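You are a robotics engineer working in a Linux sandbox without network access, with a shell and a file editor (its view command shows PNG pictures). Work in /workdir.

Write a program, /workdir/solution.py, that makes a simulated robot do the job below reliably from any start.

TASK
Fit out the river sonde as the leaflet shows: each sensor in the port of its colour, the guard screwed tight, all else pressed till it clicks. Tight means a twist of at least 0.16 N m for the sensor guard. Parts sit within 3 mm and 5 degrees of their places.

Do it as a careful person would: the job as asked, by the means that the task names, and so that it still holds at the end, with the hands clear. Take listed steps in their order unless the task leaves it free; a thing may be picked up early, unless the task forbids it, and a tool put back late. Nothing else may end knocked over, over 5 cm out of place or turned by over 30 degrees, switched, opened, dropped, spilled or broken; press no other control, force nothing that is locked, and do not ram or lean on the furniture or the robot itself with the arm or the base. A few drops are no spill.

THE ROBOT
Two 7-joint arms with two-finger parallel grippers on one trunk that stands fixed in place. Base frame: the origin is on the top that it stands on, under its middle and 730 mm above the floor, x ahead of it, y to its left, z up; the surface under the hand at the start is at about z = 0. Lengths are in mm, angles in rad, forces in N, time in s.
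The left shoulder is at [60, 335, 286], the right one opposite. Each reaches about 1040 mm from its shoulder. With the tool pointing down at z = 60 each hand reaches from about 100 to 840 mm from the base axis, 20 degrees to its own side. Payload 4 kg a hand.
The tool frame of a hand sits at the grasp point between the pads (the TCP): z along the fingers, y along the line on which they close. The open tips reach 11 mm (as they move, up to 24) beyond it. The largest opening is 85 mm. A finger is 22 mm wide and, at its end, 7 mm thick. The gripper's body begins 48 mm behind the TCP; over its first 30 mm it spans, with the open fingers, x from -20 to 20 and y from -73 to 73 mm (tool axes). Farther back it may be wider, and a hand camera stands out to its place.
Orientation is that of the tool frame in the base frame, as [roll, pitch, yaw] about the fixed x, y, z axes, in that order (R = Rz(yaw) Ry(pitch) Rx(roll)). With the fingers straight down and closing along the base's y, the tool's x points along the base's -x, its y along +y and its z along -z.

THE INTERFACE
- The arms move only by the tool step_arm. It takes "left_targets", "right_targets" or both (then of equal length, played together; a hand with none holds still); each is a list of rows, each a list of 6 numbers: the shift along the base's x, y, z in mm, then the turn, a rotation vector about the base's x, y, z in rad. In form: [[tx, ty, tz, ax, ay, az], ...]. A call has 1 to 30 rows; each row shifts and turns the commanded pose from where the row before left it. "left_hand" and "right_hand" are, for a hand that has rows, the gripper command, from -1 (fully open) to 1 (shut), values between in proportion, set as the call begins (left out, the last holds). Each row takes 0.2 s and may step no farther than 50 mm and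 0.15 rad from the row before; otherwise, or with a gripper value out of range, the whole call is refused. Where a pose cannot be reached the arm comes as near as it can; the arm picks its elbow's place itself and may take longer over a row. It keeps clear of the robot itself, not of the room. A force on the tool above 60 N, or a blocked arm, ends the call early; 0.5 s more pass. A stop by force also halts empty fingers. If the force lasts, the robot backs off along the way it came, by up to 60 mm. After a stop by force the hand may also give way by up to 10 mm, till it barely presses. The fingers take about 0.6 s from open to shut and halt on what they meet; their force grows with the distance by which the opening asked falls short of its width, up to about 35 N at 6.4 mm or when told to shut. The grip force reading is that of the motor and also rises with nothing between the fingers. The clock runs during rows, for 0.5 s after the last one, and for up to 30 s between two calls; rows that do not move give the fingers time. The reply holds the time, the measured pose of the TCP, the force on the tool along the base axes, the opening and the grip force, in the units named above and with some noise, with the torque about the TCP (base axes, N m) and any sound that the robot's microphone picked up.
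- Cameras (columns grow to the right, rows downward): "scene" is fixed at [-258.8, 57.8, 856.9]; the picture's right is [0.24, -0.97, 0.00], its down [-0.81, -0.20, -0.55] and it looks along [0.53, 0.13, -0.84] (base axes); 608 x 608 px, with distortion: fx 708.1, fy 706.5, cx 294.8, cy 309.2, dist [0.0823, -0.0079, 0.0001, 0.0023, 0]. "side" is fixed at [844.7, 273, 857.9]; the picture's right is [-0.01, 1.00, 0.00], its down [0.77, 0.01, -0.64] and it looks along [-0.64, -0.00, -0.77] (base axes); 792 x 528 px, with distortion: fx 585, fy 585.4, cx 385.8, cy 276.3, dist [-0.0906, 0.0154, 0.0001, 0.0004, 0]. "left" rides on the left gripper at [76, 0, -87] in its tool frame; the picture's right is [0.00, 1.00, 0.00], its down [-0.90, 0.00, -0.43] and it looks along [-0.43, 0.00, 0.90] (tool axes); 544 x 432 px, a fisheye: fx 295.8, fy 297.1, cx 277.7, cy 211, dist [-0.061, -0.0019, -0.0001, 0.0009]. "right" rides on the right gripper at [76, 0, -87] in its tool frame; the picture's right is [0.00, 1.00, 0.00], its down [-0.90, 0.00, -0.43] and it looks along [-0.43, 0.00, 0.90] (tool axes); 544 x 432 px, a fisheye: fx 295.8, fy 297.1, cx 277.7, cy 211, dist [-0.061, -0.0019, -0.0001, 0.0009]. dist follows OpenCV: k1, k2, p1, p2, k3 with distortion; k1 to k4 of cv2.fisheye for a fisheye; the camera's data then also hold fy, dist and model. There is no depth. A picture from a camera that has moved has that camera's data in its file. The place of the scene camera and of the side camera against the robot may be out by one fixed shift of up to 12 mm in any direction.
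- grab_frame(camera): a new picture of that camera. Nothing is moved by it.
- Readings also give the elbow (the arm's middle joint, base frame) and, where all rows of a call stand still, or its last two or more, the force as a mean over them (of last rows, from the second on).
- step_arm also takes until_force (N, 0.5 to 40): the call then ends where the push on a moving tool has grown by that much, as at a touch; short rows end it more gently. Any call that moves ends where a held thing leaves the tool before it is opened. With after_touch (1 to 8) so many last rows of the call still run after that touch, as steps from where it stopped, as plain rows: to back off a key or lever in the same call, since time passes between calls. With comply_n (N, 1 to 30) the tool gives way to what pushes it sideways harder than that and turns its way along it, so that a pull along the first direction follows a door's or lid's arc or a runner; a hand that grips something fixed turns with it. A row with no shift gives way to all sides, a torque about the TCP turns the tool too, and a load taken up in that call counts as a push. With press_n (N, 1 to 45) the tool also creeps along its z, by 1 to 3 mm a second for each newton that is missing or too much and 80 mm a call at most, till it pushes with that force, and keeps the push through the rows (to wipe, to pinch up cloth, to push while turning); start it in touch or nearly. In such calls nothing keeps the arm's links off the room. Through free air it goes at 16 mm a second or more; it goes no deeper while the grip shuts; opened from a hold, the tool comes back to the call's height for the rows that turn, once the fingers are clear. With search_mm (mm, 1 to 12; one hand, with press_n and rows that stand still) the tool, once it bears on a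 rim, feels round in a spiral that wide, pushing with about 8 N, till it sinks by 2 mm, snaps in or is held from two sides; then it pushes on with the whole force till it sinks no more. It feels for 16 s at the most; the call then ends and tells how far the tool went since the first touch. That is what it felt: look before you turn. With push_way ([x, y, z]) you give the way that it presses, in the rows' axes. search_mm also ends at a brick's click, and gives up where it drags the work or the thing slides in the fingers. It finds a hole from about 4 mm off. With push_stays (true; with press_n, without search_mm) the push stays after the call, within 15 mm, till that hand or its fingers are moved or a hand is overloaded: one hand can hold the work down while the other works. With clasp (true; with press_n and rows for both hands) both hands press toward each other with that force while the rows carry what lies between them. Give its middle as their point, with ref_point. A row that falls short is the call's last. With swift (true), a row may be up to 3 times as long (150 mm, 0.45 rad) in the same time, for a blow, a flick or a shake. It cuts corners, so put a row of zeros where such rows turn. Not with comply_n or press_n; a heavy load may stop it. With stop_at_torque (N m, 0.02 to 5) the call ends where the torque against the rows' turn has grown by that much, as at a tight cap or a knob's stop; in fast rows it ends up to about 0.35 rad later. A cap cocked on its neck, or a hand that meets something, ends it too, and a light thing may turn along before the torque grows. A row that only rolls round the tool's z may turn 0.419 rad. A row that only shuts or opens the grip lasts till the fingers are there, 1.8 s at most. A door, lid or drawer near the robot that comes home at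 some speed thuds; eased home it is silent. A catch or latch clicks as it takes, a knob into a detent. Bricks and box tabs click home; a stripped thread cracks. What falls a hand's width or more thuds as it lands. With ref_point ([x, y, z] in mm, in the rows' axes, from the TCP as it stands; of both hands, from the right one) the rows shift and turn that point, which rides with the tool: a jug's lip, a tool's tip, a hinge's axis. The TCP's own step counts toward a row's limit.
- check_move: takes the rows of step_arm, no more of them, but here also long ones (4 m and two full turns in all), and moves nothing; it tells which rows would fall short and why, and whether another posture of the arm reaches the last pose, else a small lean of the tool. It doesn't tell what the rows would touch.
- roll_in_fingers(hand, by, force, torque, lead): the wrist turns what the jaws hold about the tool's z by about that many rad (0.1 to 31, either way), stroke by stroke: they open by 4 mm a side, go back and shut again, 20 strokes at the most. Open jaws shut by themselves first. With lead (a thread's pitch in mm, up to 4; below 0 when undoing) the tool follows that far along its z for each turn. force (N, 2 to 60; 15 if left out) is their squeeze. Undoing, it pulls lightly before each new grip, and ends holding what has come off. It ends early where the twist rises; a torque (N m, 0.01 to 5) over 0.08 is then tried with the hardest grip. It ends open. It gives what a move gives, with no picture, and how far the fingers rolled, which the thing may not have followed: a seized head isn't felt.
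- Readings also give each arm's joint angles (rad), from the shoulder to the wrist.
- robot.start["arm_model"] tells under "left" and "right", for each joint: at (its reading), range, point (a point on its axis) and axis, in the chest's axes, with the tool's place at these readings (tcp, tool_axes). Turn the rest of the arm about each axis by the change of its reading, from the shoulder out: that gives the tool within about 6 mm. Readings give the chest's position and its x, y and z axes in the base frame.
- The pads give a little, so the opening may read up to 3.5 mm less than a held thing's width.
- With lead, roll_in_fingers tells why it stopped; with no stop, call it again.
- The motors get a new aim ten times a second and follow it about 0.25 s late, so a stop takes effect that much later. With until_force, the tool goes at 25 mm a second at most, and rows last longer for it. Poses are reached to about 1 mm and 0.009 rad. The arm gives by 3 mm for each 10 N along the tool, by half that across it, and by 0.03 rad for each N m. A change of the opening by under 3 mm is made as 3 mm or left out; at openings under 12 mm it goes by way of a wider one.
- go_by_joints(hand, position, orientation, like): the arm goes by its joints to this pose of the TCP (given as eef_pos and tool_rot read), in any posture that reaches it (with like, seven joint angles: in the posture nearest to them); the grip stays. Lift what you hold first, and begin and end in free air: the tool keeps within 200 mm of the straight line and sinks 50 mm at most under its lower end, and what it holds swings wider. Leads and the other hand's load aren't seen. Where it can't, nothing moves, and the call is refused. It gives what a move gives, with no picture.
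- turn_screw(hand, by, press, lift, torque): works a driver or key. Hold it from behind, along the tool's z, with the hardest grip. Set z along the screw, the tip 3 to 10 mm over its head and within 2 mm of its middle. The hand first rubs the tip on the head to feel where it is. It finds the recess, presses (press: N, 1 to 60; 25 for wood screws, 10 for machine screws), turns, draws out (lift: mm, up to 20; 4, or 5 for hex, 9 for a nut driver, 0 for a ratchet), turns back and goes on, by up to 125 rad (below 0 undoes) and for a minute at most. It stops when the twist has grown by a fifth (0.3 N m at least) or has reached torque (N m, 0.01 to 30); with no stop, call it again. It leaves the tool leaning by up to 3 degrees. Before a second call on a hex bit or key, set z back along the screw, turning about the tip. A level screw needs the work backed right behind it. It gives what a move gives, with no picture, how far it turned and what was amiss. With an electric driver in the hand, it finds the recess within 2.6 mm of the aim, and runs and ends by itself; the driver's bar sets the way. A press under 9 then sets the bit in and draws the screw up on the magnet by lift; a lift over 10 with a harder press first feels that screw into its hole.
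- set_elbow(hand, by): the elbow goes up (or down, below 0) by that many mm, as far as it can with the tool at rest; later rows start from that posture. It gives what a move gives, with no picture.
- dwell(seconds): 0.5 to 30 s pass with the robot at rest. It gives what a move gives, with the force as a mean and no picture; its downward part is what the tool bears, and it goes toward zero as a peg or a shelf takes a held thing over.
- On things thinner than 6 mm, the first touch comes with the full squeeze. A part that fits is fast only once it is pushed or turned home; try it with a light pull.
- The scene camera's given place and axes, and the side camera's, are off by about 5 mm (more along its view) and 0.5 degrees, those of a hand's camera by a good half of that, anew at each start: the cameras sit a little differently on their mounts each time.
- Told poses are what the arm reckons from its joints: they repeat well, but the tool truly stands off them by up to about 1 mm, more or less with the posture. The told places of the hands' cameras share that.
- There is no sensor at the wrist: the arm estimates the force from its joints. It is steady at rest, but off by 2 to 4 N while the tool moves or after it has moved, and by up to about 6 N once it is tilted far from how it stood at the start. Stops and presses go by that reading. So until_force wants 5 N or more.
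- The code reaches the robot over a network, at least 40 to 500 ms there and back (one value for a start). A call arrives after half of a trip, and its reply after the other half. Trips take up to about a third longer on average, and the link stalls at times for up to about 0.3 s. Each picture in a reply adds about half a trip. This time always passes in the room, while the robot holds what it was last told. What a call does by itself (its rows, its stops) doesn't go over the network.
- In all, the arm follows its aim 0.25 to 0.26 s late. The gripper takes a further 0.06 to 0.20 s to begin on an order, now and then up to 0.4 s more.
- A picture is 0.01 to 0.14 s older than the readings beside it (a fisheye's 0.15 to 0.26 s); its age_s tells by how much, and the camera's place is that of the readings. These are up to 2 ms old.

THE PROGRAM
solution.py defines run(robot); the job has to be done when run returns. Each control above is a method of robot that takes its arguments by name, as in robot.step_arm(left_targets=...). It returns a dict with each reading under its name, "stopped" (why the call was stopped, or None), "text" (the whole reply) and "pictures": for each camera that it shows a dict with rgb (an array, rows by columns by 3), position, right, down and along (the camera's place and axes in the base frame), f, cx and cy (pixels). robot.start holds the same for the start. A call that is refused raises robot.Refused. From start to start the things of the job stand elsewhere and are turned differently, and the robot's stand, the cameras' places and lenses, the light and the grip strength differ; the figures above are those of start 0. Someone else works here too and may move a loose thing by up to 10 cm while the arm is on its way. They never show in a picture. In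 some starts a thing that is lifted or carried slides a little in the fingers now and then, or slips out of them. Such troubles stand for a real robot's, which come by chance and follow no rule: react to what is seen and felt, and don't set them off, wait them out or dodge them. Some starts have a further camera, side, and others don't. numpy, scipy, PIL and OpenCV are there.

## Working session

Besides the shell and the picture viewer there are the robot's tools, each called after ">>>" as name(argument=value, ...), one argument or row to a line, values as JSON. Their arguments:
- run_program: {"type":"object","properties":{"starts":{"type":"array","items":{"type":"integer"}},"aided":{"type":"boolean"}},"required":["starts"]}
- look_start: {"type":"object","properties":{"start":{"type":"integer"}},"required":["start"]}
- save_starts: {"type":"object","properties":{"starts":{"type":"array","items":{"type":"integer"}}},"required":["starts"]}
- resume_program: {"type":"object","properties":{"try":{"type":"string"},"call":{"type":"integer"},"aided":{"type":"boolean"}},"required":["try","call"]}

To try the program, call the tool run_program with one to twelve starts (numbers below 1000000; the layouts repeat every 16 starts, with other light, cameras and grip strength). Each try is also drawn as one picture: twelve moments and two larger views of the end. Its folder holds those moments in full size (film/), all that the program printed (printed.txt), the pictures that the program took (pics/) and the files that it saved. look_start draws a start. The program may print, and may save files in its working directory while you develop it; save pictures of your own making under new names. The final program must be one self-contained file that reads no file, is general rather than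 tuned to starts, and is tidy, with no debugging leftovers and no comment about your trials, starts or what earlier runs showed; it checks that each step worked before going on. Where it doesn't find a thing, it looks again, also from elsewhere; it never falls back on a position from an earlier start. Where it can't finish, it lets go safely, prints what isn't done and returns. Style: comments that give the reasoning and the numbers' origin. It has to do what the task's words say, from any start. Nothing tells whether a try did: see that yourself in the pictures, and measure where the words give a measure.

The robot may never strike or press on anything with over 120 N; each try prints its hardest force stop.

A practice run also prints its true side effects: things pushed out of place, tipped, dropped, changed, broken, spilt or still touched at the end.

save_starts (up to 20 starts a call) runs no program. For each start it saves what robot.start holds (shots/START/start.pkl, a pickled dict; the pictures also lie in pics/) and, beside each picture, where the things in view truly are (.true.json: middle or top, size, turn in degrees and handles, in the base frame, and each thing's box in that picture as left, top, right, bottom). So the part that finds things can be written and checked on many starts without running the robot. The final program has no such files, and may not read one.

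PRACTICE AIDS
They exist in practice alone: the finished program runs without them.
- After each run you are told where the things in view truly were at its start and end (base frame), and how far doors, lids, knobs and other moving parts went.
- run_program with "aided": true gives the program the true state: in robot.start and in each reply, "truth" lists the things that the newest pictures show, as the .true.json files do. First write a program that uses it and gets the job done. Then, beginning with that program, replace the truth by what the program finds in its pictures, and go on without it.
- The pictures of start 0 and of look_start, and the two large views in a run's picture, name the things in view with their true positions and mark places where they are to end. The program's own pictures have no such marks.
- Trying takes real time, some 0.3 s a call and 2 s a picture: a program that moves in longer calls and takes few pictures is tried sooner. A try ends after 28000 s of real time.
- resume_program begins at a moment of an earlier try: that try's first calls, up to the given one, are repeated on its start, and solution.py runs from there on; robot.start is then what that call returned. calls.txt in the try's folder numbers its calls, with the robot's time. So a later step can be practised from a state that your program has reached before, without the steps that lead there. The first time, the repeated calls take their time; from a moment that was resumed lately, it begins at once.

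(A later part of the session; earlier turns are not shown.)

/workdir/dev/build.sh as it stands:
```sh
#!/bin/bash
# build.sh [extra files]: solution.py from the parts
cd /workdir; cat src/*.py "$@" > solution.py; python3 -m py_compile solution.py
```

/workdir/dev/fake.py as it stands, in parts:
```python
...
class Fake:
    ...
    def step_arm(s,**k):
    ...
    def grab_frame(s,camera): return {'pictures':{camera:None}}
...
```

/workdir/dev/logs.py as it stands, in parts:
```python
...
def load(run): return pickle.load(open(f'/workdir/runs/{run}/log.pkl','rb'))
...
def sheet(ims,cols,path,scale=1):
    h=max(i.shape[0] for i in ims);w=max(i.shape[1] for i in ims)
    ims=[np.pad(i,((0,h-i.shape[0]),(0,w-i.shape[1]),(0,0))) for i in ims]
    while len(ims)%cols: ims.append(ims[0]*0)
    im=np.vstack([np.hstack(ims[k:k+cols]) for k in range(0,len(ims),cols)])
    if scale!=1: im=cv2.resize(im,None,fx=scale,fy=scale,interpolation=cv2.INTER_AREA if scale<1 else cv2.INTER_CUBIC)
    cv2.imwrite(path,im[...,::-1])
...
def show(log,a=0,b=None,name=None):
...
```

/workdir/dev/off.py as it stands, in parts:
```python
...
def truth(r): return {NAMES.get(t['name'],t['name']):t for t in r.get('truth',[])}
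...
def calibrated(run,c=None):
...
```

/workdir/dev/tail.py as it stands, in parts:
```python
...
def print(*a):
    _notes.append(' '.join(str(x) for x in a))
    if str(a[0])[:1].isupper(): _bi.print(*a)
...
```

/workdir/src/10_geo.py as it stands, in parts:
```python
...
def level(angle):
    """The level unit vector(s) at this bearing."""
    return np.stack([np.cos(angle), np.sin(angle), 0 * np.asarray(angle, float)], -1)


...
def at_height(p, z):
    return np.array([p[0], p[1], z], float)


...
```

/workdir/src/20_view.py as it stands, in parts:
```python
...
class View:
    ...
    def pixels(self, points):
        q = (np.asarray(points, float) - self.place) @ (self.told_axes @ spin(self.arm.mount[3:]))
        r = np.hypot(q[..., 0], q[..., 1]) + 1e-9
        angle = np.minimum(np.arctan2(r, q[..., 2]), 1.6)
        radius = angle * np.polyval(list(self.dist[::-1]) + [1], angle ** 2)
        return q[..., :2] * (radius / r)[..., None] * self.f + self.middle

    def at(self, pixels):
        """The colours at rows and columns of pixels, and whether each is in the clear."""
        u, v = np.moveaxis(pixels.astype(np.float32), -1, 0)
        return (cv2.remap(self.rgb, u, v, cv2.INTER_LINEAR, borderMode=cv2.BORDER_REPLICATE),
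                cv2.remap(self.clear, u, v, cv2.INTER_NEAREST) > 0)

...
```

```bash
cd /workdir/dev && cat fdata.py t26.py t25.py off.py logs.py kin.py; grep -h Fell ../runs/016_*/printed.txt | awk '{print}' | head -60
```

```text
from off import *
import pickle,sys
out=[]
for f in sorted(sum([glob.glob(f'/workdir/runs/{p}_*/notes.txt') for p in sys.argv[1:]],[])):
    run=f.split('/')[-2];N=[l.split() for l in open(f)]
    V=calibrated(run);by={v.i:v for v in V};L=load(run)
    lf=truth(L[0][2]).get('leaflet');m=V[9].arm.sonde
    J=S.Job.__new__(S.Job);J.room=S.Room();J.sonde=None
    leaf=S.search_leaflet(J.area(V[:2],cell=4),m[1])[1]
    for name in S.PARTS:
        W=[by[int(l[0])] for l in N if l[1:3]==['fallen',name]]
        if W: out.append(dict(run=run,name=name,V=W,leaf=leaf,sonde=m))
pickle.dump(out,open('fdata.pkl','wb'));print(len(out))
from off import *
import pickle,sys
E=1e-3;I=np.eye(3);D=S.DEG;ims=[]
for g in pickle.load(open('fdata.pkl','rb')):
    n=g['name'];V=g['V']
    if n in('guard','sinker') or len(sys.argv)>1 and (n=='wiper')!=(sys.argv[1]=='w'): continue
    t=V[-1].truth.get(n) or V[0].truth[n];c=np.array(t['centre']);t0=V[0].truth.get(n,t)
    J=S.Job.__new__(S.Job);J.room=S.Room();J.room.leaflet=g['leaf'];J.sonde=None
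    T=time.time();A=J.area(V,c[:2]+[20,-30],100,60,cell=2);sc,(b,R)=S.search_rod(A,n);ax=R[:,2];L=S.PARTS[n].length
    print(g['run'],n,'%.2f'%sc,'err',b+L/2*ax-c,'yaw %.0f tilt %.0f'%(S.bearing(ax)/D,np.arccos(ax[2])/D),'true',t['yaw'],t['tilt'],'moved',np.linalg.norm(np.array(t0['centre'])-c).round(),'%.1fs'%(time.time()-T))
from off import *
import pickle
E=1e-3;I=np.eye(3);R={}
for run,kind,v in pickle.load(open('sdata.pkl','rb')):
    t=v.truth['sinker'];c=np.array(t['centre'])*[1,1,0];r=[]
    if not v.at(v.pixels(c+25*S.UP)[None,None])[1].all(): continue
    A=S.Area([v],c[:2],18,32,cell=1 if kind in('sight','close') else 2)
    for f in ((0,1) if t['tilt']==0 else (1,0)):
        sc,pose=S.search_sinker(A,f)
        sh,pose,x=S.fit_part('sinker',[v],pose,c,I,[6,6,E,E,E,E],False,(4,3,2));r.append([sc,sh,np.linalg.norm((pose[0]-c)[:2])])
    r=np.r_[r[0],r[0][0]-r[1][0],r[0][1]-r[1][1]]
    R.setdefault((t['tilt'],kind),[]).append(r)
    if r[4]<.1 and kind!='far': print(run,kind,t['tilt'],r)
for k in sorted(R): a=np.array(R[k]);print(k,len(a),'min',a.min(0),'med',np.median(a,0),'max',a.max(0))
import sys,numpy as np,time,types
sys.path[:0]=['/workdir','/workdir/dev']
import solution as S
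from logs import *
from scipy.spatial.transform import Rotation as Rot
np.set_printoptions(precision=2,suppress=True,linewidth=170)
class A:
    def __init__(s,side): s.side=side; s.mount=np.zeros(6)
def views(log,arms=None):
    arms=arms or {k:A(k) for k in('left','right')}; out=[]
    st=log[0][2]
    for c,a in arms.items():
        t=st['pictures'][c];a.camera=S.in_hand((np.array(st[c+'_eef_pos']),Rot.from_euler('xyz',st[c+'_tool_rot']).as_matrix()),(t['position'],Rot.from_matrix(np.array([t[k] for k in ("right","down","along")]).T).as_matrix()))
    for i,c,p,rd in pics(log):
        if c not in arms: continue
        a=arms[c]; a.pose=(np.array(rd[c+'_eef_pos']),Rot.from_euler('xyz',rd[c+'_tool_rot']).as_matrix())
        v=S.View(p,a); v.i=i; v.rd=rd; v.raw=p['rgb']; v.truth=truth(log[i][2]); out.append(v)
    return out
NAMES={'optical sensor':'yellow','turbidity sensor':'red','pH sensor':'blue','conductivity sensor':'green','sensor wiper':'wiper','sensor guard':'guard','steel sinker':'sinker','sonde leaflet':'leaflet','sensor holder':'holder'}
def truth(r): return {NAMES.get(t['name'],t['name']):t for t in r.get('truth',[])}
def draw(v,outl,z=4,pad=25,gain=150):
    px=[v.pixels(o[2]) for o in outl if o[0] is v];al=np.vstack(px)
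    lo=np.maximum(al.min(0).astype(int)-pad,0);hi=al.max(0).astype(int)+pad
    im=np.clip(v.rgb[lo[1]:hi[1],lo[0]:hi[0]]*gain,0,255).astype(np.uint8)
    if z is None: z=min(440/im.shape[0],300/im.shape[1])
    im=cv2.resize(im,None,fx=z,fy=z,interpolation=cv2.INTER_CUBIC)
    for p in al: cv2.circle(im,tuple((((p-lo+.5)*z-.5)*4).round().astype(int).tolist()),4,(255,0,255),-1,cv2.LINE_AA,2)
    return im
def calibrated(run,c=None):
    "all views of a run with both cameras calibrated"
    V=views(load(run))
    m=S.search_sonde(S.Area(V[:10],(280,30),(130,200),20,cell=3))[1]
    for side in('left','right'):
        W=[v for v in V[:10] if v.arm.side==side];a=W[0].arm
        s=S.search_sonde(S.Area(W[1:],m[0][:2],15,25,cell=1))[1]
        S.calibrate(a,W[1:],s)
    return V
def episodes(V):
    "(name, views before the grip, view at the grip, views while held)"
    out=[]
    for k,v in enumerate(V):
        w=v.rd[v.arm.side+'_opening'];w0=V[k-1].rd[V[k-1].arm.side+'_opening']
        if k>11 and V[k-1].arm is v.arm and w<w0-10 and w<60 and v.tool[0][2]<V[k-1].tool[0][2]-20 and v.tool[0][2]<125 and (w<16 or w>50):
            held=[]
            for u in V[k+1:]:
                if u.arm is not v.arm or abs(u.rd[u.arm.side+'_opening']-w)>3.5: break
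                held.append(u)
            T={**V[k-2].truth,**V[k-1].truth,**v.truth}
            name=min((n for n in T if n in S.PARTS),key=lambda n:np.linalg.norm(np.array(T[n]['centre'][:2])-v.tool[0][:2]))
            out.append((name,V[k-2:k],v,held))
    return out
import pickle,glob,numpy as np,cv2
def load(run): return pickle.load(open(f'/workdir/runs/{run}/log.pkl','rb'))
def pics(log):
    "(index, camera, picture, reply with the last readings)"
    out=[];rd={}
    for i,(n,k,r) in enumerate(log):
        rd.update({a:b for a,b in r.items() if a!='pictures'})
        if n=='grab_frame': out.append((i,k['camera'],r['pictures'][k['camera']],dict(rd)))
    return out
def sheet(ims,cols,path,scale=1):
    h=max(i.shape[0] for i in ims);w=max(i.shape[1] for i in ims)
    ims=[np.pad(i,((0,h-i.shape[0]),(0,w-i.shape[1]),(0,0))) for i in ims]
    while len(ims)%cols: ims.append(ims[0]*0)
    im=np.vstack([np.hstack(ims[k:k+cols]) for k in range(0,len(ims),cols)])
    if scale!=1: im=cv2.resize(im,None,fx=scale,fy=scale,interpolation=cv2.INTER_AREA if scale<1 else cv2.INTER_CUBIC)
    cv2.imwrite(path,im[...,::-1])
def survey(n): return load(glob.glob(f'/workdir/runs/01[12]_start{n}')[0].split('/')[-1])
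def show(log,a=0,b=None,name=None):
    for i,(n,k,r) in list(enumerate(log))[a:b]:
        if n in('check_move','start'): continue
        s=k.get('hand') or k.get('camera') or ('left' if 'left_targets' in k else 'right')
        if n=='grab_frame': print(i,'look',s); continue
        o={a:(round(v,2) if isinstance(v,float) else v) for a,v in k.items() if 'targets' not in a and a not in('hand','like','position','orientation')}
        t=k.get(s+'_targets'); d=(len(t),np.sum(t,0).round(1)[:3].tolist()) if t else n
        tr=[(x['centre'],x['yaw'],x['tilt']) for x in r.get('truth',[]) if name and name in x['name'] and 'holder' not in x['name']]
        print(i,s[0],d,o or '','->',r.get('refused') or (r.get('t'),r[s+'_eef_pos'],'F',r[s+'_wrist_force'],'w',r[s+'_opening']),r.get('heard') or '',(r.get('stopped') or '')[:70],tr or '')
"""The whole job on a kinematic stand-in, perception stubbed: do the routes exist?"""
import sys,pickle,time,types,numpy as np
sys.path[:0]=['/workdir','/workdir/dev']
import solution as S
from fake import Fake
np.set_printoptions(precision=2,suppress=True,linewidth=170)
LAY=pickle.load(open('/workdir/dev/layouts.pkl','rb'))
for n in (0,8,10):
    b,R=LAY[n]['guard'];LAY[n]['guard']=(b+122*R[:,2],R@np.diag([1.,-1,-1]))
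def foot(L):
    "capsules (a,b,r) of the things"
    m=L['sonde'][0];f,i=L['leaflet'];y=np.cross(S.UP,i);g,R=L['guard']
    return dict(sonde=[(m-20*S.level(L['sonde'][1]+np.pi/2),m+20*S.level(L['sonde'][1]+np.pi/2),60)],leaflet=[(f+d*i-190*y,f+d*i+190*y,25) for d in(22,60,100,140)],
      holder=[(S.slot(L['holder'],0),S.slot(L['holder'],4),26)],guard=[(g+20*R[:,2],g+102*R[:,2],33)],sinker=[(L['sinker'][0],L['sinker'][0],29)],
      trunk=[(np.array([0,0,0.]),np.array([0,0,0.]),65)],cols=[(np.array([60,s,0.]),np.array([60,s,0.]),75) for s in(335,-335)])
def free(L,name,gap=12):
    F=foot(L);P=np.vstack([np.linspace(a,b,20) for a,b,r in F[name]])[:,:2];r0=F[name][0][2]
    m,an=L['sonde'];d=(P-m[:2])@S.level(an)[:2]
    return d.min()>-210 and all((S.to_segment(P,a[:2],b[:2])-r-r0).min()>gap for k in F if k!=name for a,b,r in F[k])
def layout(n):
    L=dict(LAY[n%16])
    if n<16: return L
    g=np.random.default_rng(n)
    for name in g.permutation(['holder','guard','sinker'])[:1 if n<1000 else 3]:
        for _ in range(200):
            M=dict(L);d=g.uniform(30,100)*S.level(g.uniform(0,6.3))
            if name=='holder': M[name]=(L[name][0]+d,L[name][1]+g.uniform(-.3,.3))
            elif name=='sinker': M[name]=(L[name][0]+d,L[name][1])
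            else:
                b,R=L[name];R2=S.spin(S.UP*g.uniform(-3.1,3.1)*(n>=1000))@R;M[name]=(b+61*R[:,2]+d-61*R2[:,2],R2)
            if free(M,name): L=M;break
    return L
class V:
    def __init__(s,p,arm): s.arm=arm;s.tool=arm.pose;s.place=S.in_room(s.tool,arm.camera)[0]
class Ar:
    def __init__(s,*a,**k): pass
def play(n,verbose=False):
    L=layout(n);F=Fake(S,n%16);msgs=[]
    S.print=lambda *a:(msgs.append(' '.join(map(str,a))) if str(a[0])[0].isupper() else None)
    S.View=V;S.Area=Ar;S.Job.area=lambda *a,**k:None
    S.search_sonde=lambda a:(1,L['sonde']);S.search_leaflet=lambda a,b:(1,L['leaflet']);S.search_holder=lambda a,b:(1,L['holder'])
    S.sort_sensors=lambda a,h:['green','red','blue','yellow']
    S.search_guard=lambda a:(1,L['guard']);S.search_sinker=lambda a:(1,L['sinker']);S.right_way_round=lambda v,p:p
    def cal(arm,v,s): arm.sonde=L['sonde'];return 1
    S.calibrate=cal
    S.Job.sight=lambda s,name,*a,**k:s.loose[name]
    S.fit_part=lambda name,views,pose,*a,**k:(1,pose,np.zeros(6))
    S.brush_turn=lambda *a:0
    S.Job.has=staticmethod(lambda n,o:True)
    if not hasattr(S.Arm,'_cr'): S.Arm._cr=S.Arm.creep
    def cr(s,p,force=8,mm=5):
        if job.hold is not None and job.cur in S.PARTS and force!=8:
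            z=job.base_z()+p[2]-s.aim[0][2];seat=S.PARTS[job.cur].seat
            s.move(job.down_to(max(z,seat)));s.clicked=force>15 and job.cur!='sinker';return z<seat
        s.clicked|=force>30;return s._cr(p,force,mm)
    S.Arm.creep=cr
    if not hasattr(S.Job,'_att'): S.Job._att=S.Job.attempt
    def att(s,name,*a): s.cur=name;r=s._att(name,*a);arms.append(s.arm.side[0]);return r
    S.Job.attempt=att;arms=[]
    S.Job.screw_down=lambda s,*a:None;S.Job.guard_height=lambda s,*a:68
    job=S.Job(F);t=time.time()
    try: job.work();ok='ok'
    except S.Trouble as e: ok='FAIL '+str(e)
    return job,F,f"{n} {ok} {''.join(arms)} t={F.r['t']:.0f} jumps={F.jumps} cpu={time.time()-t:.0f} {msgs or ''}"
def one(n): return play(n)[2]
if __name__=='__main__':
    from multiprocessing import Pool
    ns=[]
    for a in sys.argv[1:]: ns+=list(range(*map(int,a.split(':')))) if ':' in a else [int(a)]
    with Pool(2) as p:
        for r in p.imap(one,ns): print(r[:400],flush=True)
Fell yellow [374.0, 189.0, 6.0] -54.0 90
Fell red [387.0, 104.0, 6.0] -161.0 90
Fell blue [357.0, 108.0, 13.0] -145.0 100
Fell green [399.0, 212.0, 6.0] 135.0 90
Fell wiper [355.0, 77.0, 14.0] 98.0 100
Fell guard [112.0, 227.0, 29.0] -15.0 90
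Fell sinker [50.0, 136.0, 13.0] -14.0 0
Fell yellow [206.0, 154.0, 6.0] -33.0 90
Fell red [253.0, 141.0, 6.0] 136.0 90
Fell blue [144.0, 190.0, 13.0] 6.0 100
Fell green [190.0, 197.0, 18.0] -108.0 90
Fell wiper [368.0, 143.0, 29.0] -17.0 121
Fell guard [120.0, 5.0, 29.0] -71.0 90
Fell sinker [378.0, -2.0, 13.0] 40.0 180
Fell yellow [231.0, 41.0, 113.0] -100.0 0
Fell red [191.0, 143.0, 6.0] -15.0 90
Fell blue [209.0, 125.0, 9.0] -10.0 83
Fell green [214.0, 80.0, 14.0] -82.0 90
Fell wiper [377.0, 175.0, 13.0] -21.0 88
Fell guard [106.0, -36.0, 29.0] -43.0 90
Fell sinker [405.0, -361.0, 13.0] -174.0 0
Fell yellow [283.0, -1.0, 6.0] 135.0 90
Fell red [307.0, -69.0, 6.0] -141.0 90
Fell blue [261.0, 23.0, 6.0] -56.0 90
Fell green [271.0, -6.0, 18.0] -146.0 90
Fell wiper [357.0, -67.0, 4.0] -118.0 88
Fell guard [110.0, -217.0, 29.0] -17.0 90
Fell sinker [139.0, -170.0, 13.0] -39.0 180
Fell yellow [243.0, 74.0, 6.0] -21.0 90
Fell red [477.0, 150.0, 6.0] 163.0 90
Fell blue [292.0, 184.0, 6.0] 153.0 90
Fell green [220.0, 108.0, 43.0] -119.0 90
Fell wiper [276.0, 11.0, 4.0] -149.0 88
Fell guard [83.0, -249.0, 28.0] 55.0 90
Fell sinker [493.0, 155.0, 13.0] 111.0 180
Fell yellow [234.0, 164.0, 11.0] 145.0 97
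Fell red [215.0, 200.0, 6.0] -26.0 90
Fell blue [302.0, 285.0, 6.0] -152.0 90
Fell green [208.0, 408.0, 248.0] -98.0 0
Fell wiper [216.0, 147.0, 10.0] -71.0 96
Fell guard [103.0, 98.0, 29.0] -121.0 90
Fell sinker [248.0, -15.0, 13.0] -155.0 0
```

```bash
cd /workdir/dev && ./build.sh && cat > t27.py <<'E'
from off import *
import pickle,sys
ims=[]
for g in pickle.load(open('fdata.pkl','rb')):
    n=g['name'];V=g['V']
    if n!='wiper': continue
    t=V[-1].truth.get(n) or V[0].truth[n];c=np.array(t['centre'])
    for v in V:
        p=v.pixels(c).astype(int);im=np.pad(v.raw,((80,80),(80,80),(0,0)))[p[1]+10:p[1]+150,p[0]+10:p[0]+150]
        ims.append(cv2.resize(im,None,fx=2,fy=2,interpolation=cv2.INTER_CUBIC))
sheet(ims,6,'o.png')
E
OMP_NUM_THREADS=1 python3 t27.py; grep -hE "touch|push|press" ../runs/017_start4[0-3]/notes.txt | head -60
```

```text
69 touch yellow 6.8 [0. 0.] False
76 touch yellow 2.1 [0. 0.] False
77 push yellow 1.0 True
103 touch red 1.7 [0. 0.] False
104 push red 0.5 True
128 touch blue 1.4 [0. 0.] False
129 push blue 1.1 False
138 press blue 0.2 True
164 touch green 1.3 [0. 0.] False
165 push green 1.1 False
174 press green 0.0 True
200 touch wiper 2.1 [0. 0.] False
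201 push wiper 1.4 False
210 press wiper -0.1 True
242 touch guard 0.9 [0. 0.] False
333 touch sinker 2.0 [0. 0.] False
334 push sinker 1.6 False
343 press sinker -0.2 True
71 touch yellow 1.3 [0. 0.] False
72 push yellow 0.3 True
100 touch red 1.2 [0. 0.] False
101 push red -0.1 True
123 touch blue 1.1 [0. 0.] False
124 push blue -0.0 True
149 touch green 1.4 [0. 0.] False
150 push green 0.4 True
178 touch wiper 1.5 [0. 0.] False
179 push wiper 0.0 True
209 touch guard 0.5 [0. 0.] False
250 touch sinker 3.7 [0. 0.] False
251 push sinker 3.7 False
258 press sinker -0.2 True
69 touch yellow 1.9 [0. 0.] False
70 push yellow 0.4 True
99 touch red 1.1 [0. 0.] False
100 push red 0.8 False
106 press red -0.1 True
125 touch blue 3.0 [0. 0.] False
126 push blue 1.7 True
154 touch green 1.8 [0. 0.] False
155 push green 0.6 True
187 touch wiper 10.6 [0. 0.] False
197 touch wiper 10.4 [0. 0.] False
204 touch wiper 10.4 [1.6 0. ] False
212 touch wiper 10.7 [-1.6  0. ] False
220 touch wiper 10.5 [0.  1.6] False
227 touch wiper 14.3 [ 0.  -1.6] False
235 touch wiper 11.2 [3.2 0. ] False
242 touch wiper 2.0 [-3.2  0. ] False
243 push wiper 0.6 True
276 touch guard 0.4 [0. 0.] False
322 touch sinker 1.7 [0. 0.] False
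323 push sinker 1.7 False
333 press sinker -0.1 True
67 touch yellow 1.4 [0. 0.] False
68 push yellow 0.2 True
92 touch red 1.7 [0. 0.] False
93 push red 0.5 True
123 touch blue 1.2 [0. 0.] False
124 push blue -0.1 True
```

View /workdir/dev/o.png

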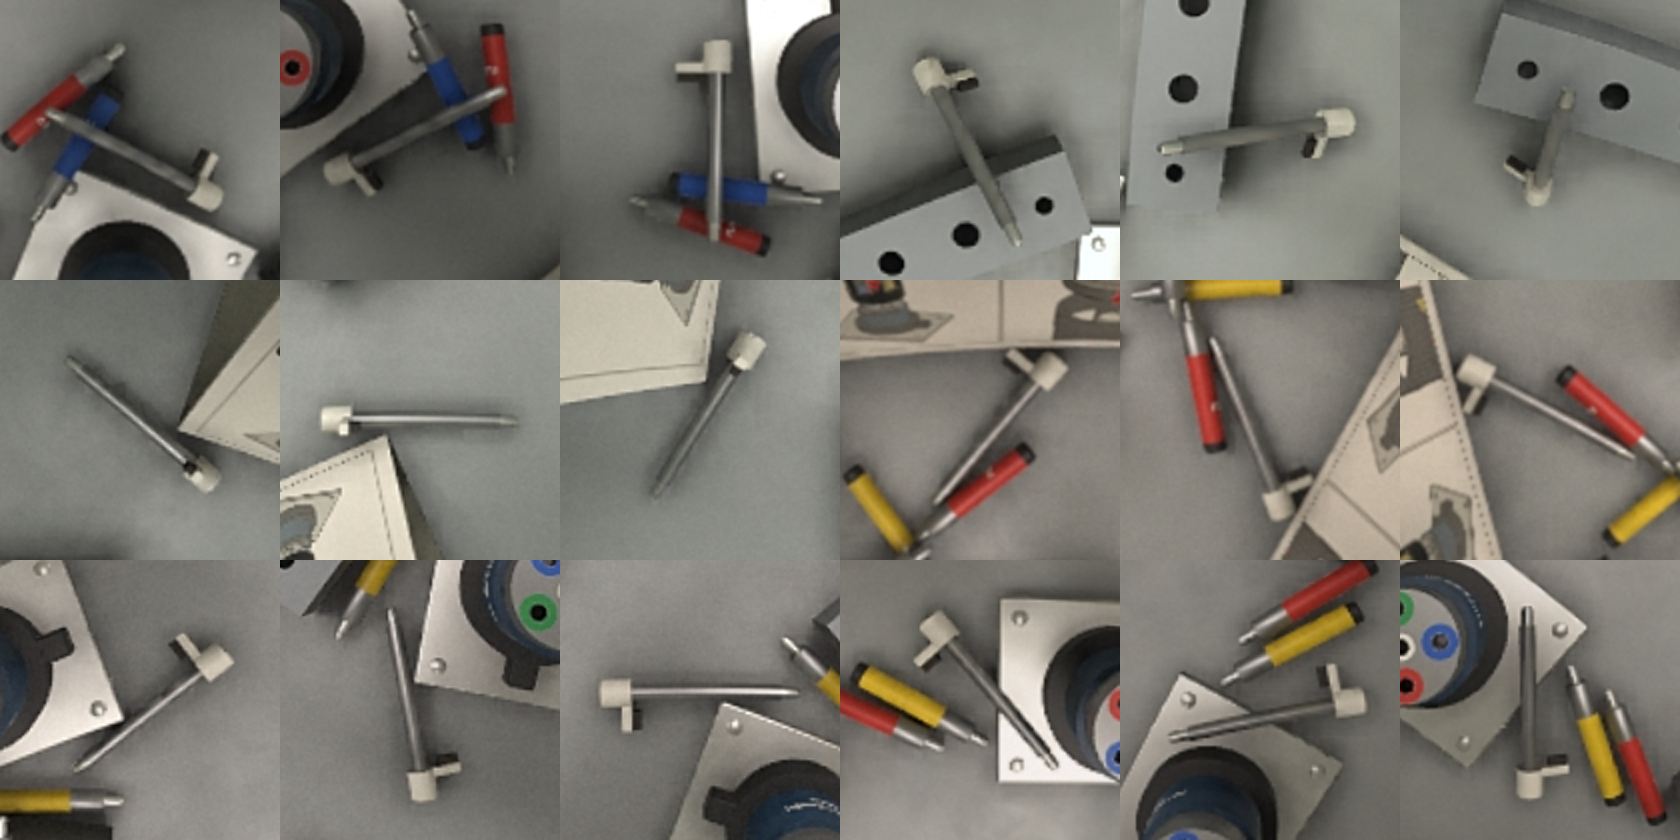

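```bash
cd /workdir/dev && OMP_NUM_THREADS=1 python3 - <<'E'
from off import *
L=load('017_start40');show(L,196,213,'wiper')
V=calibrated('017_start40');m,a=V[9].arm.sonde
ims=[]
for z in (12,45):
  for v in (V[2],V[6],V[7]):
    x,y=np.meshgrid(np.arange(-80,80,.4),np.arange(-80,80,.4))
    P=S.at_height(m,z)+x[...,None]*S.level(a)+y[...,None]*S.level(a+np.pi/2)
    im=np.clip(v.at(v.pixels(P))[0]*130,0,255).astype(np.uint8).copy()
    for k in range(0,400,25):
        im[k,::4]=(255,0,0) if k==200 else (0,255,255);im[::4,k]=(255,0,0) if k==200 else (0,255,255)
    ims.append(im)
sheet(ims,3,'o.png')
E
cat > ../solution.py <<'E'
def run(robot):
    def T(r): return [(t['centre'],t['yaw'],t['tilt']) for t in r.get('truth',[]) if 'wiper' in t['name']]
    s=min(('left','right'),key=lambda s:robot.start[s+'_opening'])
    def go(rows,**k):
        r=robot.step_arm(**{s+'_targets':rows},**k);print(r[s+'_eef_pos'],r[s+'_opening'],r[s+'_ft_torque'],r['stopped'],r['heard'],T(r));return r
    Z=[[0]*6]
    r=go(Z*3,**{s+'_hand':0.1})
    dz=182-r[s+'_eef_pos'][2]
    go([[0,0,dz/10,0,0,0]]*10)
    go(Z*3,**{s+'_hand':1})
    go([[0,0,0,0,0,.05]]*4,stop_at_torque=0.5)
    go([[0,0,0,0,0,.05]]*6,stop_at_torque=0.5)
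    go([[0,0,0,0,0,-.05]]*14,stop_at_torque=0.5)
    go(Z*3,**{s+'_hand':0.1})
    go([[0,0,20,0,0,0]]*3)
    print(T(robot.grab_frame(camera=s)))
E
```

```text
196 r (19, [0.0, 0.0, -90.1]) {'until_force': 8.0} -> (350.5, [282.5, 113.8, 199.6], 'F', [-1.1, -2.5, 0.9], 'w', 13.6)   [([288.0, 108.0, 141.0], -134.0, 0)]
197 r (2, [0.0, -0.5, -0.6])  -> (351.5, [282.6, 112.2, 199.5], 'F', [0.2, -2.0, -0.6], 'w', 13.6)   [([288.0, 107.0, 141.0], -134.0, 0)]
198 r (2, [-0.0, 0.7, -0.3])  -> (352.5, [282.7, 113.1, 198.0], 'F', [-1.1, -2.3, 0.7], 'w', 13.6)   [([288.0, 108.0, 140.0], -134.0, 0)]
199 r (2, [-0.1, 0.1, 0.4])  -> (353.5, [282.6, 113.5, 199.4], 'F', [-1.2, -0.8, -0.8], 'w', 13.6)   [([288.0, 108.0, 141.0], -134.0, 0)]
200 r (30, [0.0, 0.0, -29.4]) {'until_force': 5.5} -> (357.9, [282.8, 113.6, 184.1], 'F', [-0.9, 0.8, 1.6], 'w', 13.6)  stopped in row 19 (right hand): the force on the tool changed by as mu [([288.0, 108.0, 125.0], -134.0, 0)]
201 r (11, [0.0, 0.0, -10.1]) {'until_force': 20} -> (360.7, [283.3, 114.2, 183.4], 'F', [-2.1, -1.3, 16.8], 'w', 13.6)   [([289.0, 109.0, 125.0], -134.0, 1)]
202 r (3, [0.0, 0.0, 0.0]) {'right_hand': 0.29} -> (362.5, [283.2, 114.1, 183.6], 'F', [-1.7, 0.5, 0.9], 'w', 29.6)   [([288.0, 108.0, 125.0], -133.0, 0)]
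203 r (2, [-0.2, -0.0, 70.0])  -> (363.5, [282.1, 113.4, 244.7], 'F', [-1.0, 0.5, 1.4], 'w', 29.6)   [([288.0, 108.0, 125.0], -133.0, 0)]
205 r (13, [0.7, -0.3, 32.3]) {'right_hand': 1.0} -> (366.9, [283.2, 113.9, 276.3], 'F', [-0.3, -1.7, 1.1], 'w', 0.0)   [([288.0, 108.0, 125.0], -133.0, 0)]
206 r (14, [-0.4, -0.8, -69.3]) {'until_force': 8.0} -> (370.2, [283.0, 112.0, 206.9], 'F', [0.9, -0.7, 0.5], 'w', 0.0)   [([288.0, 108.0, 125.0], -133.0, 0)]
207 r (2, [-0.2, 1.1, 0.1])  -> (371.2, [283.1, 113.5, 207.2], 'F', [-1.0, -0.9, 2.3], 'w', 0.0)   [([288.0, 108.0, 125.0], -133.0, 0)]
208 r (2, [-0.2, -0.2, -0.1])  -> (372.4, [283.1, 113.5, 207.1], 'F', [-1.0, -0.9, 2.2], 'w', 0.0)   [([288.0, 108.0, 125.0], -133.0, 0)]
209 r (2, [-0.1, -0.2, -0.0])  -> (373.4, [283.1, 113.5, 207.1], 'F', [-1.0, -0.9, 2.4], 'w', 0.0)   [([288.0, 108.0, 125.0], -133.0, 0)]
210 r (30, [0.0, 0.0, -30.0]) {'until_force': 36} -> (380.1, [282.7, 113.5, 198.9], 'F', [-0.9, -0.9, 0.7], 'w', 0.0) snap stopped in row 30 (right hand): the force on the tool changed by as mu [([288.0, 108.0, 124.0], -133.0, 0)]
211 r (2, [0.0, 0.0, 60.0])  -> (381.1, [282.5, 112.2, 259.2], 'F', [1.0, -2.5, 2.5], 'w', 0.0)   [([288.0, 108.0, 124.0], -133.0, 0)]
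```

View /workdir/dev/o.png

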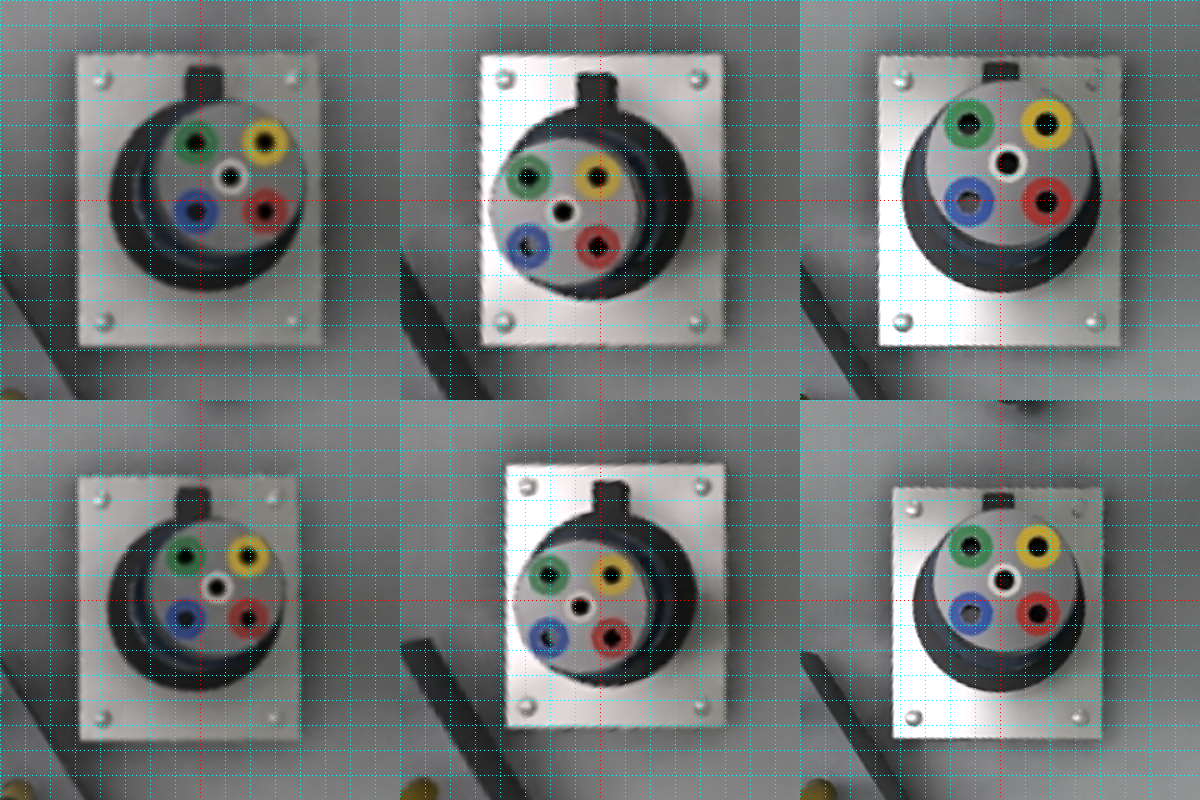

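>>> resume_program(
  try="017_start40",
  call=211,
  aided=true,
)

```text
start 40: the program crashed; ended at 383 s after 1 calls; force stops 0; side effects: none; picture: runs/020_start40/film.png
truly, at the start (base frame, mm): pH sensor middle [325.0, 231.0, 47.0], turned -167.0 degrees; conductivity sensor middle [403.0, 249.0, 47.0], turned -167.0 degrees; optical sensor middle [286.0, 222.0, 47.0], turned -167.0 degrees; turbidity sensor middle [364.0, 240.0, 47.0], turned -167.0 degrees; sensor wiper middle [249.0, 205.0, 58.0], turned -167.0 degrees; sensor guard middle [197.0, -21.0, 29.0], turned -89.0 degrees; steel sinker middle [72.0, 148.0, 13.0], turned -16.0 degrees; sonde leaflet middle [444.0, -77.0, 133.0], turned -138.0 degrees; sensor holder middle [325.0, 231.0, 19.0], turned -167.0 degrees
truly, at the end (base frame, mm): pH sensor middle [283.0, 129.0, 113.0], turned 111.0 degrees; conductivity sensor middle [267.0, 113.0, 113.0], turned 131.0 degrees; optical sensor middle [283.0, 98.0, 113.0], turned -174.0 degrees; turbidity sensor middle [298.0, 113.0, 113.0], turned -139.0 degrees; sensor wiper middle [288.0, 108.0, 124.0], turned -133.0 degrees; sensor guard middle [197.0, -21.0, 29.0], turned -89.0 degrees; steel sinker middle [72.0, 148.0, 13.0], turned -16.0 degrees; sensor holder middle [325.0, 231.0, 19.0], turned -167.0 degrees; sonde leaflet middle [444.0, -77.0, 133.0], turned -138.0 degrees
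Traceback (most recent call last):
  File "solution.py", line 7, in run
    r=go(Z*3,**{s+'_hand':0.1})
  File "solution.py", line 5, in go
    r=robot.step_arm(**{s+'_targets':rows},**k);print(r[s+'_eef_pos'],r[s+'_opening'],r[s+'_ft_torque'],r['stopped'],r['heard'],T(r));return r
                                                                                                                     ~^^^^^^^^^
KeyError: 'heard'
```

```bash
cd /workdir && sed -i "s/r\['heard'\]/r.get('heard')/" solution.py
```

```text
(no output)
```

>>> resume_program(
  try="017_start40",
  call=211,
  aided=true,
)

```text
start 40: the program ran to its end; ended at 397 s after 9 calls; force stops 0; side effects: none; picture: runs/021_start40/film.png
truly, at the start (base frame, mm): pH sensor middle [325.0, 231.0, 47.0], turned -167.0 degrees; conductivity sensor middle [403.0, 249.0, 47.0], turned -167.0 degrees; optical sensor middle [286.0, 222.0, 47.0], turned -167.0 degrees; turbidity sensor middle [364.0, 240.0, 47.0], turned -167.0 degrees; sensor wiper middle [249.0, 205.0, 58.0], turned -167.0 degrees; sensor guard middle [197.0, -21.0, 29.0], turned -89.0 degrees; steel sinker middle [72.0, 148.0, 13.0], turned -16.0 degrees; sonde leaflet middle [444.0, -77.0, 133.0], turned -138.0 degrees; sensor holder middle [325.0, 231.0, 19.0], turned -167.0 degrees
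truly, at the end (base frame, mm): pH sensor middle [283.0, 129.0, 113.0], turned 111.0 degrees; conductivity sensor middle [267.0, 113.0, 113.0], turned 131.0 degrees; optical sensor middle [283.0, 98.0, 113.0], turned -174.0 degrees; turbidity sensor middle [298.0, 113.0, 113.0], turned -139.0 degrees; sensor wiper middle [288.0, 108.0, 124.0], turned -133.0 degrees; sensor guard middle [197.0, -21.0, 29.0], turned -89.0 degrees; steel sinker middle [72.0, 148.0, 13.0], turned -16.0 degrees; sensor holder middle [325.0, 231.0, 19.0], turned -167.0 degrees; sonde leaflet middle [444.0, -77.0, 133.0], turned -138.0 degrees
[282.9, 113.2, 258.9] 38.1 [0.19, 0.02, 0.02] None None [([288.0, 108.0, 124.0], -133.0, 0)]
[283.4, 112.8, 186.1] 38.4 [-0.16, 0.01, 0.07] None None [([288.0, 108.0, 124.0], -133.0, 0)]
[283.0, 113.3, 188.8] 13.6 [0.27, 0.17, 0.0] None None [([288.0, 108.0, 124.0], -133.0, 0)]
[282.7, 112.9, 188.5] 13.9 [0.12, -0.1, -0.11] None None [([288.0, 108.0, 124.0], -133.0, 0)]
[282.8, 112.4, 188.3] 13.9 [0.24, 0.03, -0.14] None None [([288.0, 108.0, 124.0], -133.0, 0)]
[284.8, 115.6, 188.8] 13.9 [-0.1, -0.2, 0.1] None None [([288.0, 108.0, 124.0], -133.0, 0)]
[284.8, 115.6, 188.7] 38.4 [-0.01, -0.17, -0.09] None None [([288.0, 108.0, 124.0], -133.0, 0)]
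[282.7, 112.4, 242.6] 38.4 [-0.13, -0.15, -0.11] None None [([288.0, 108.0, 124.0], -133.0, 0)]
[([288.0, 108.0, 124.0], -133.0, 0)]
```

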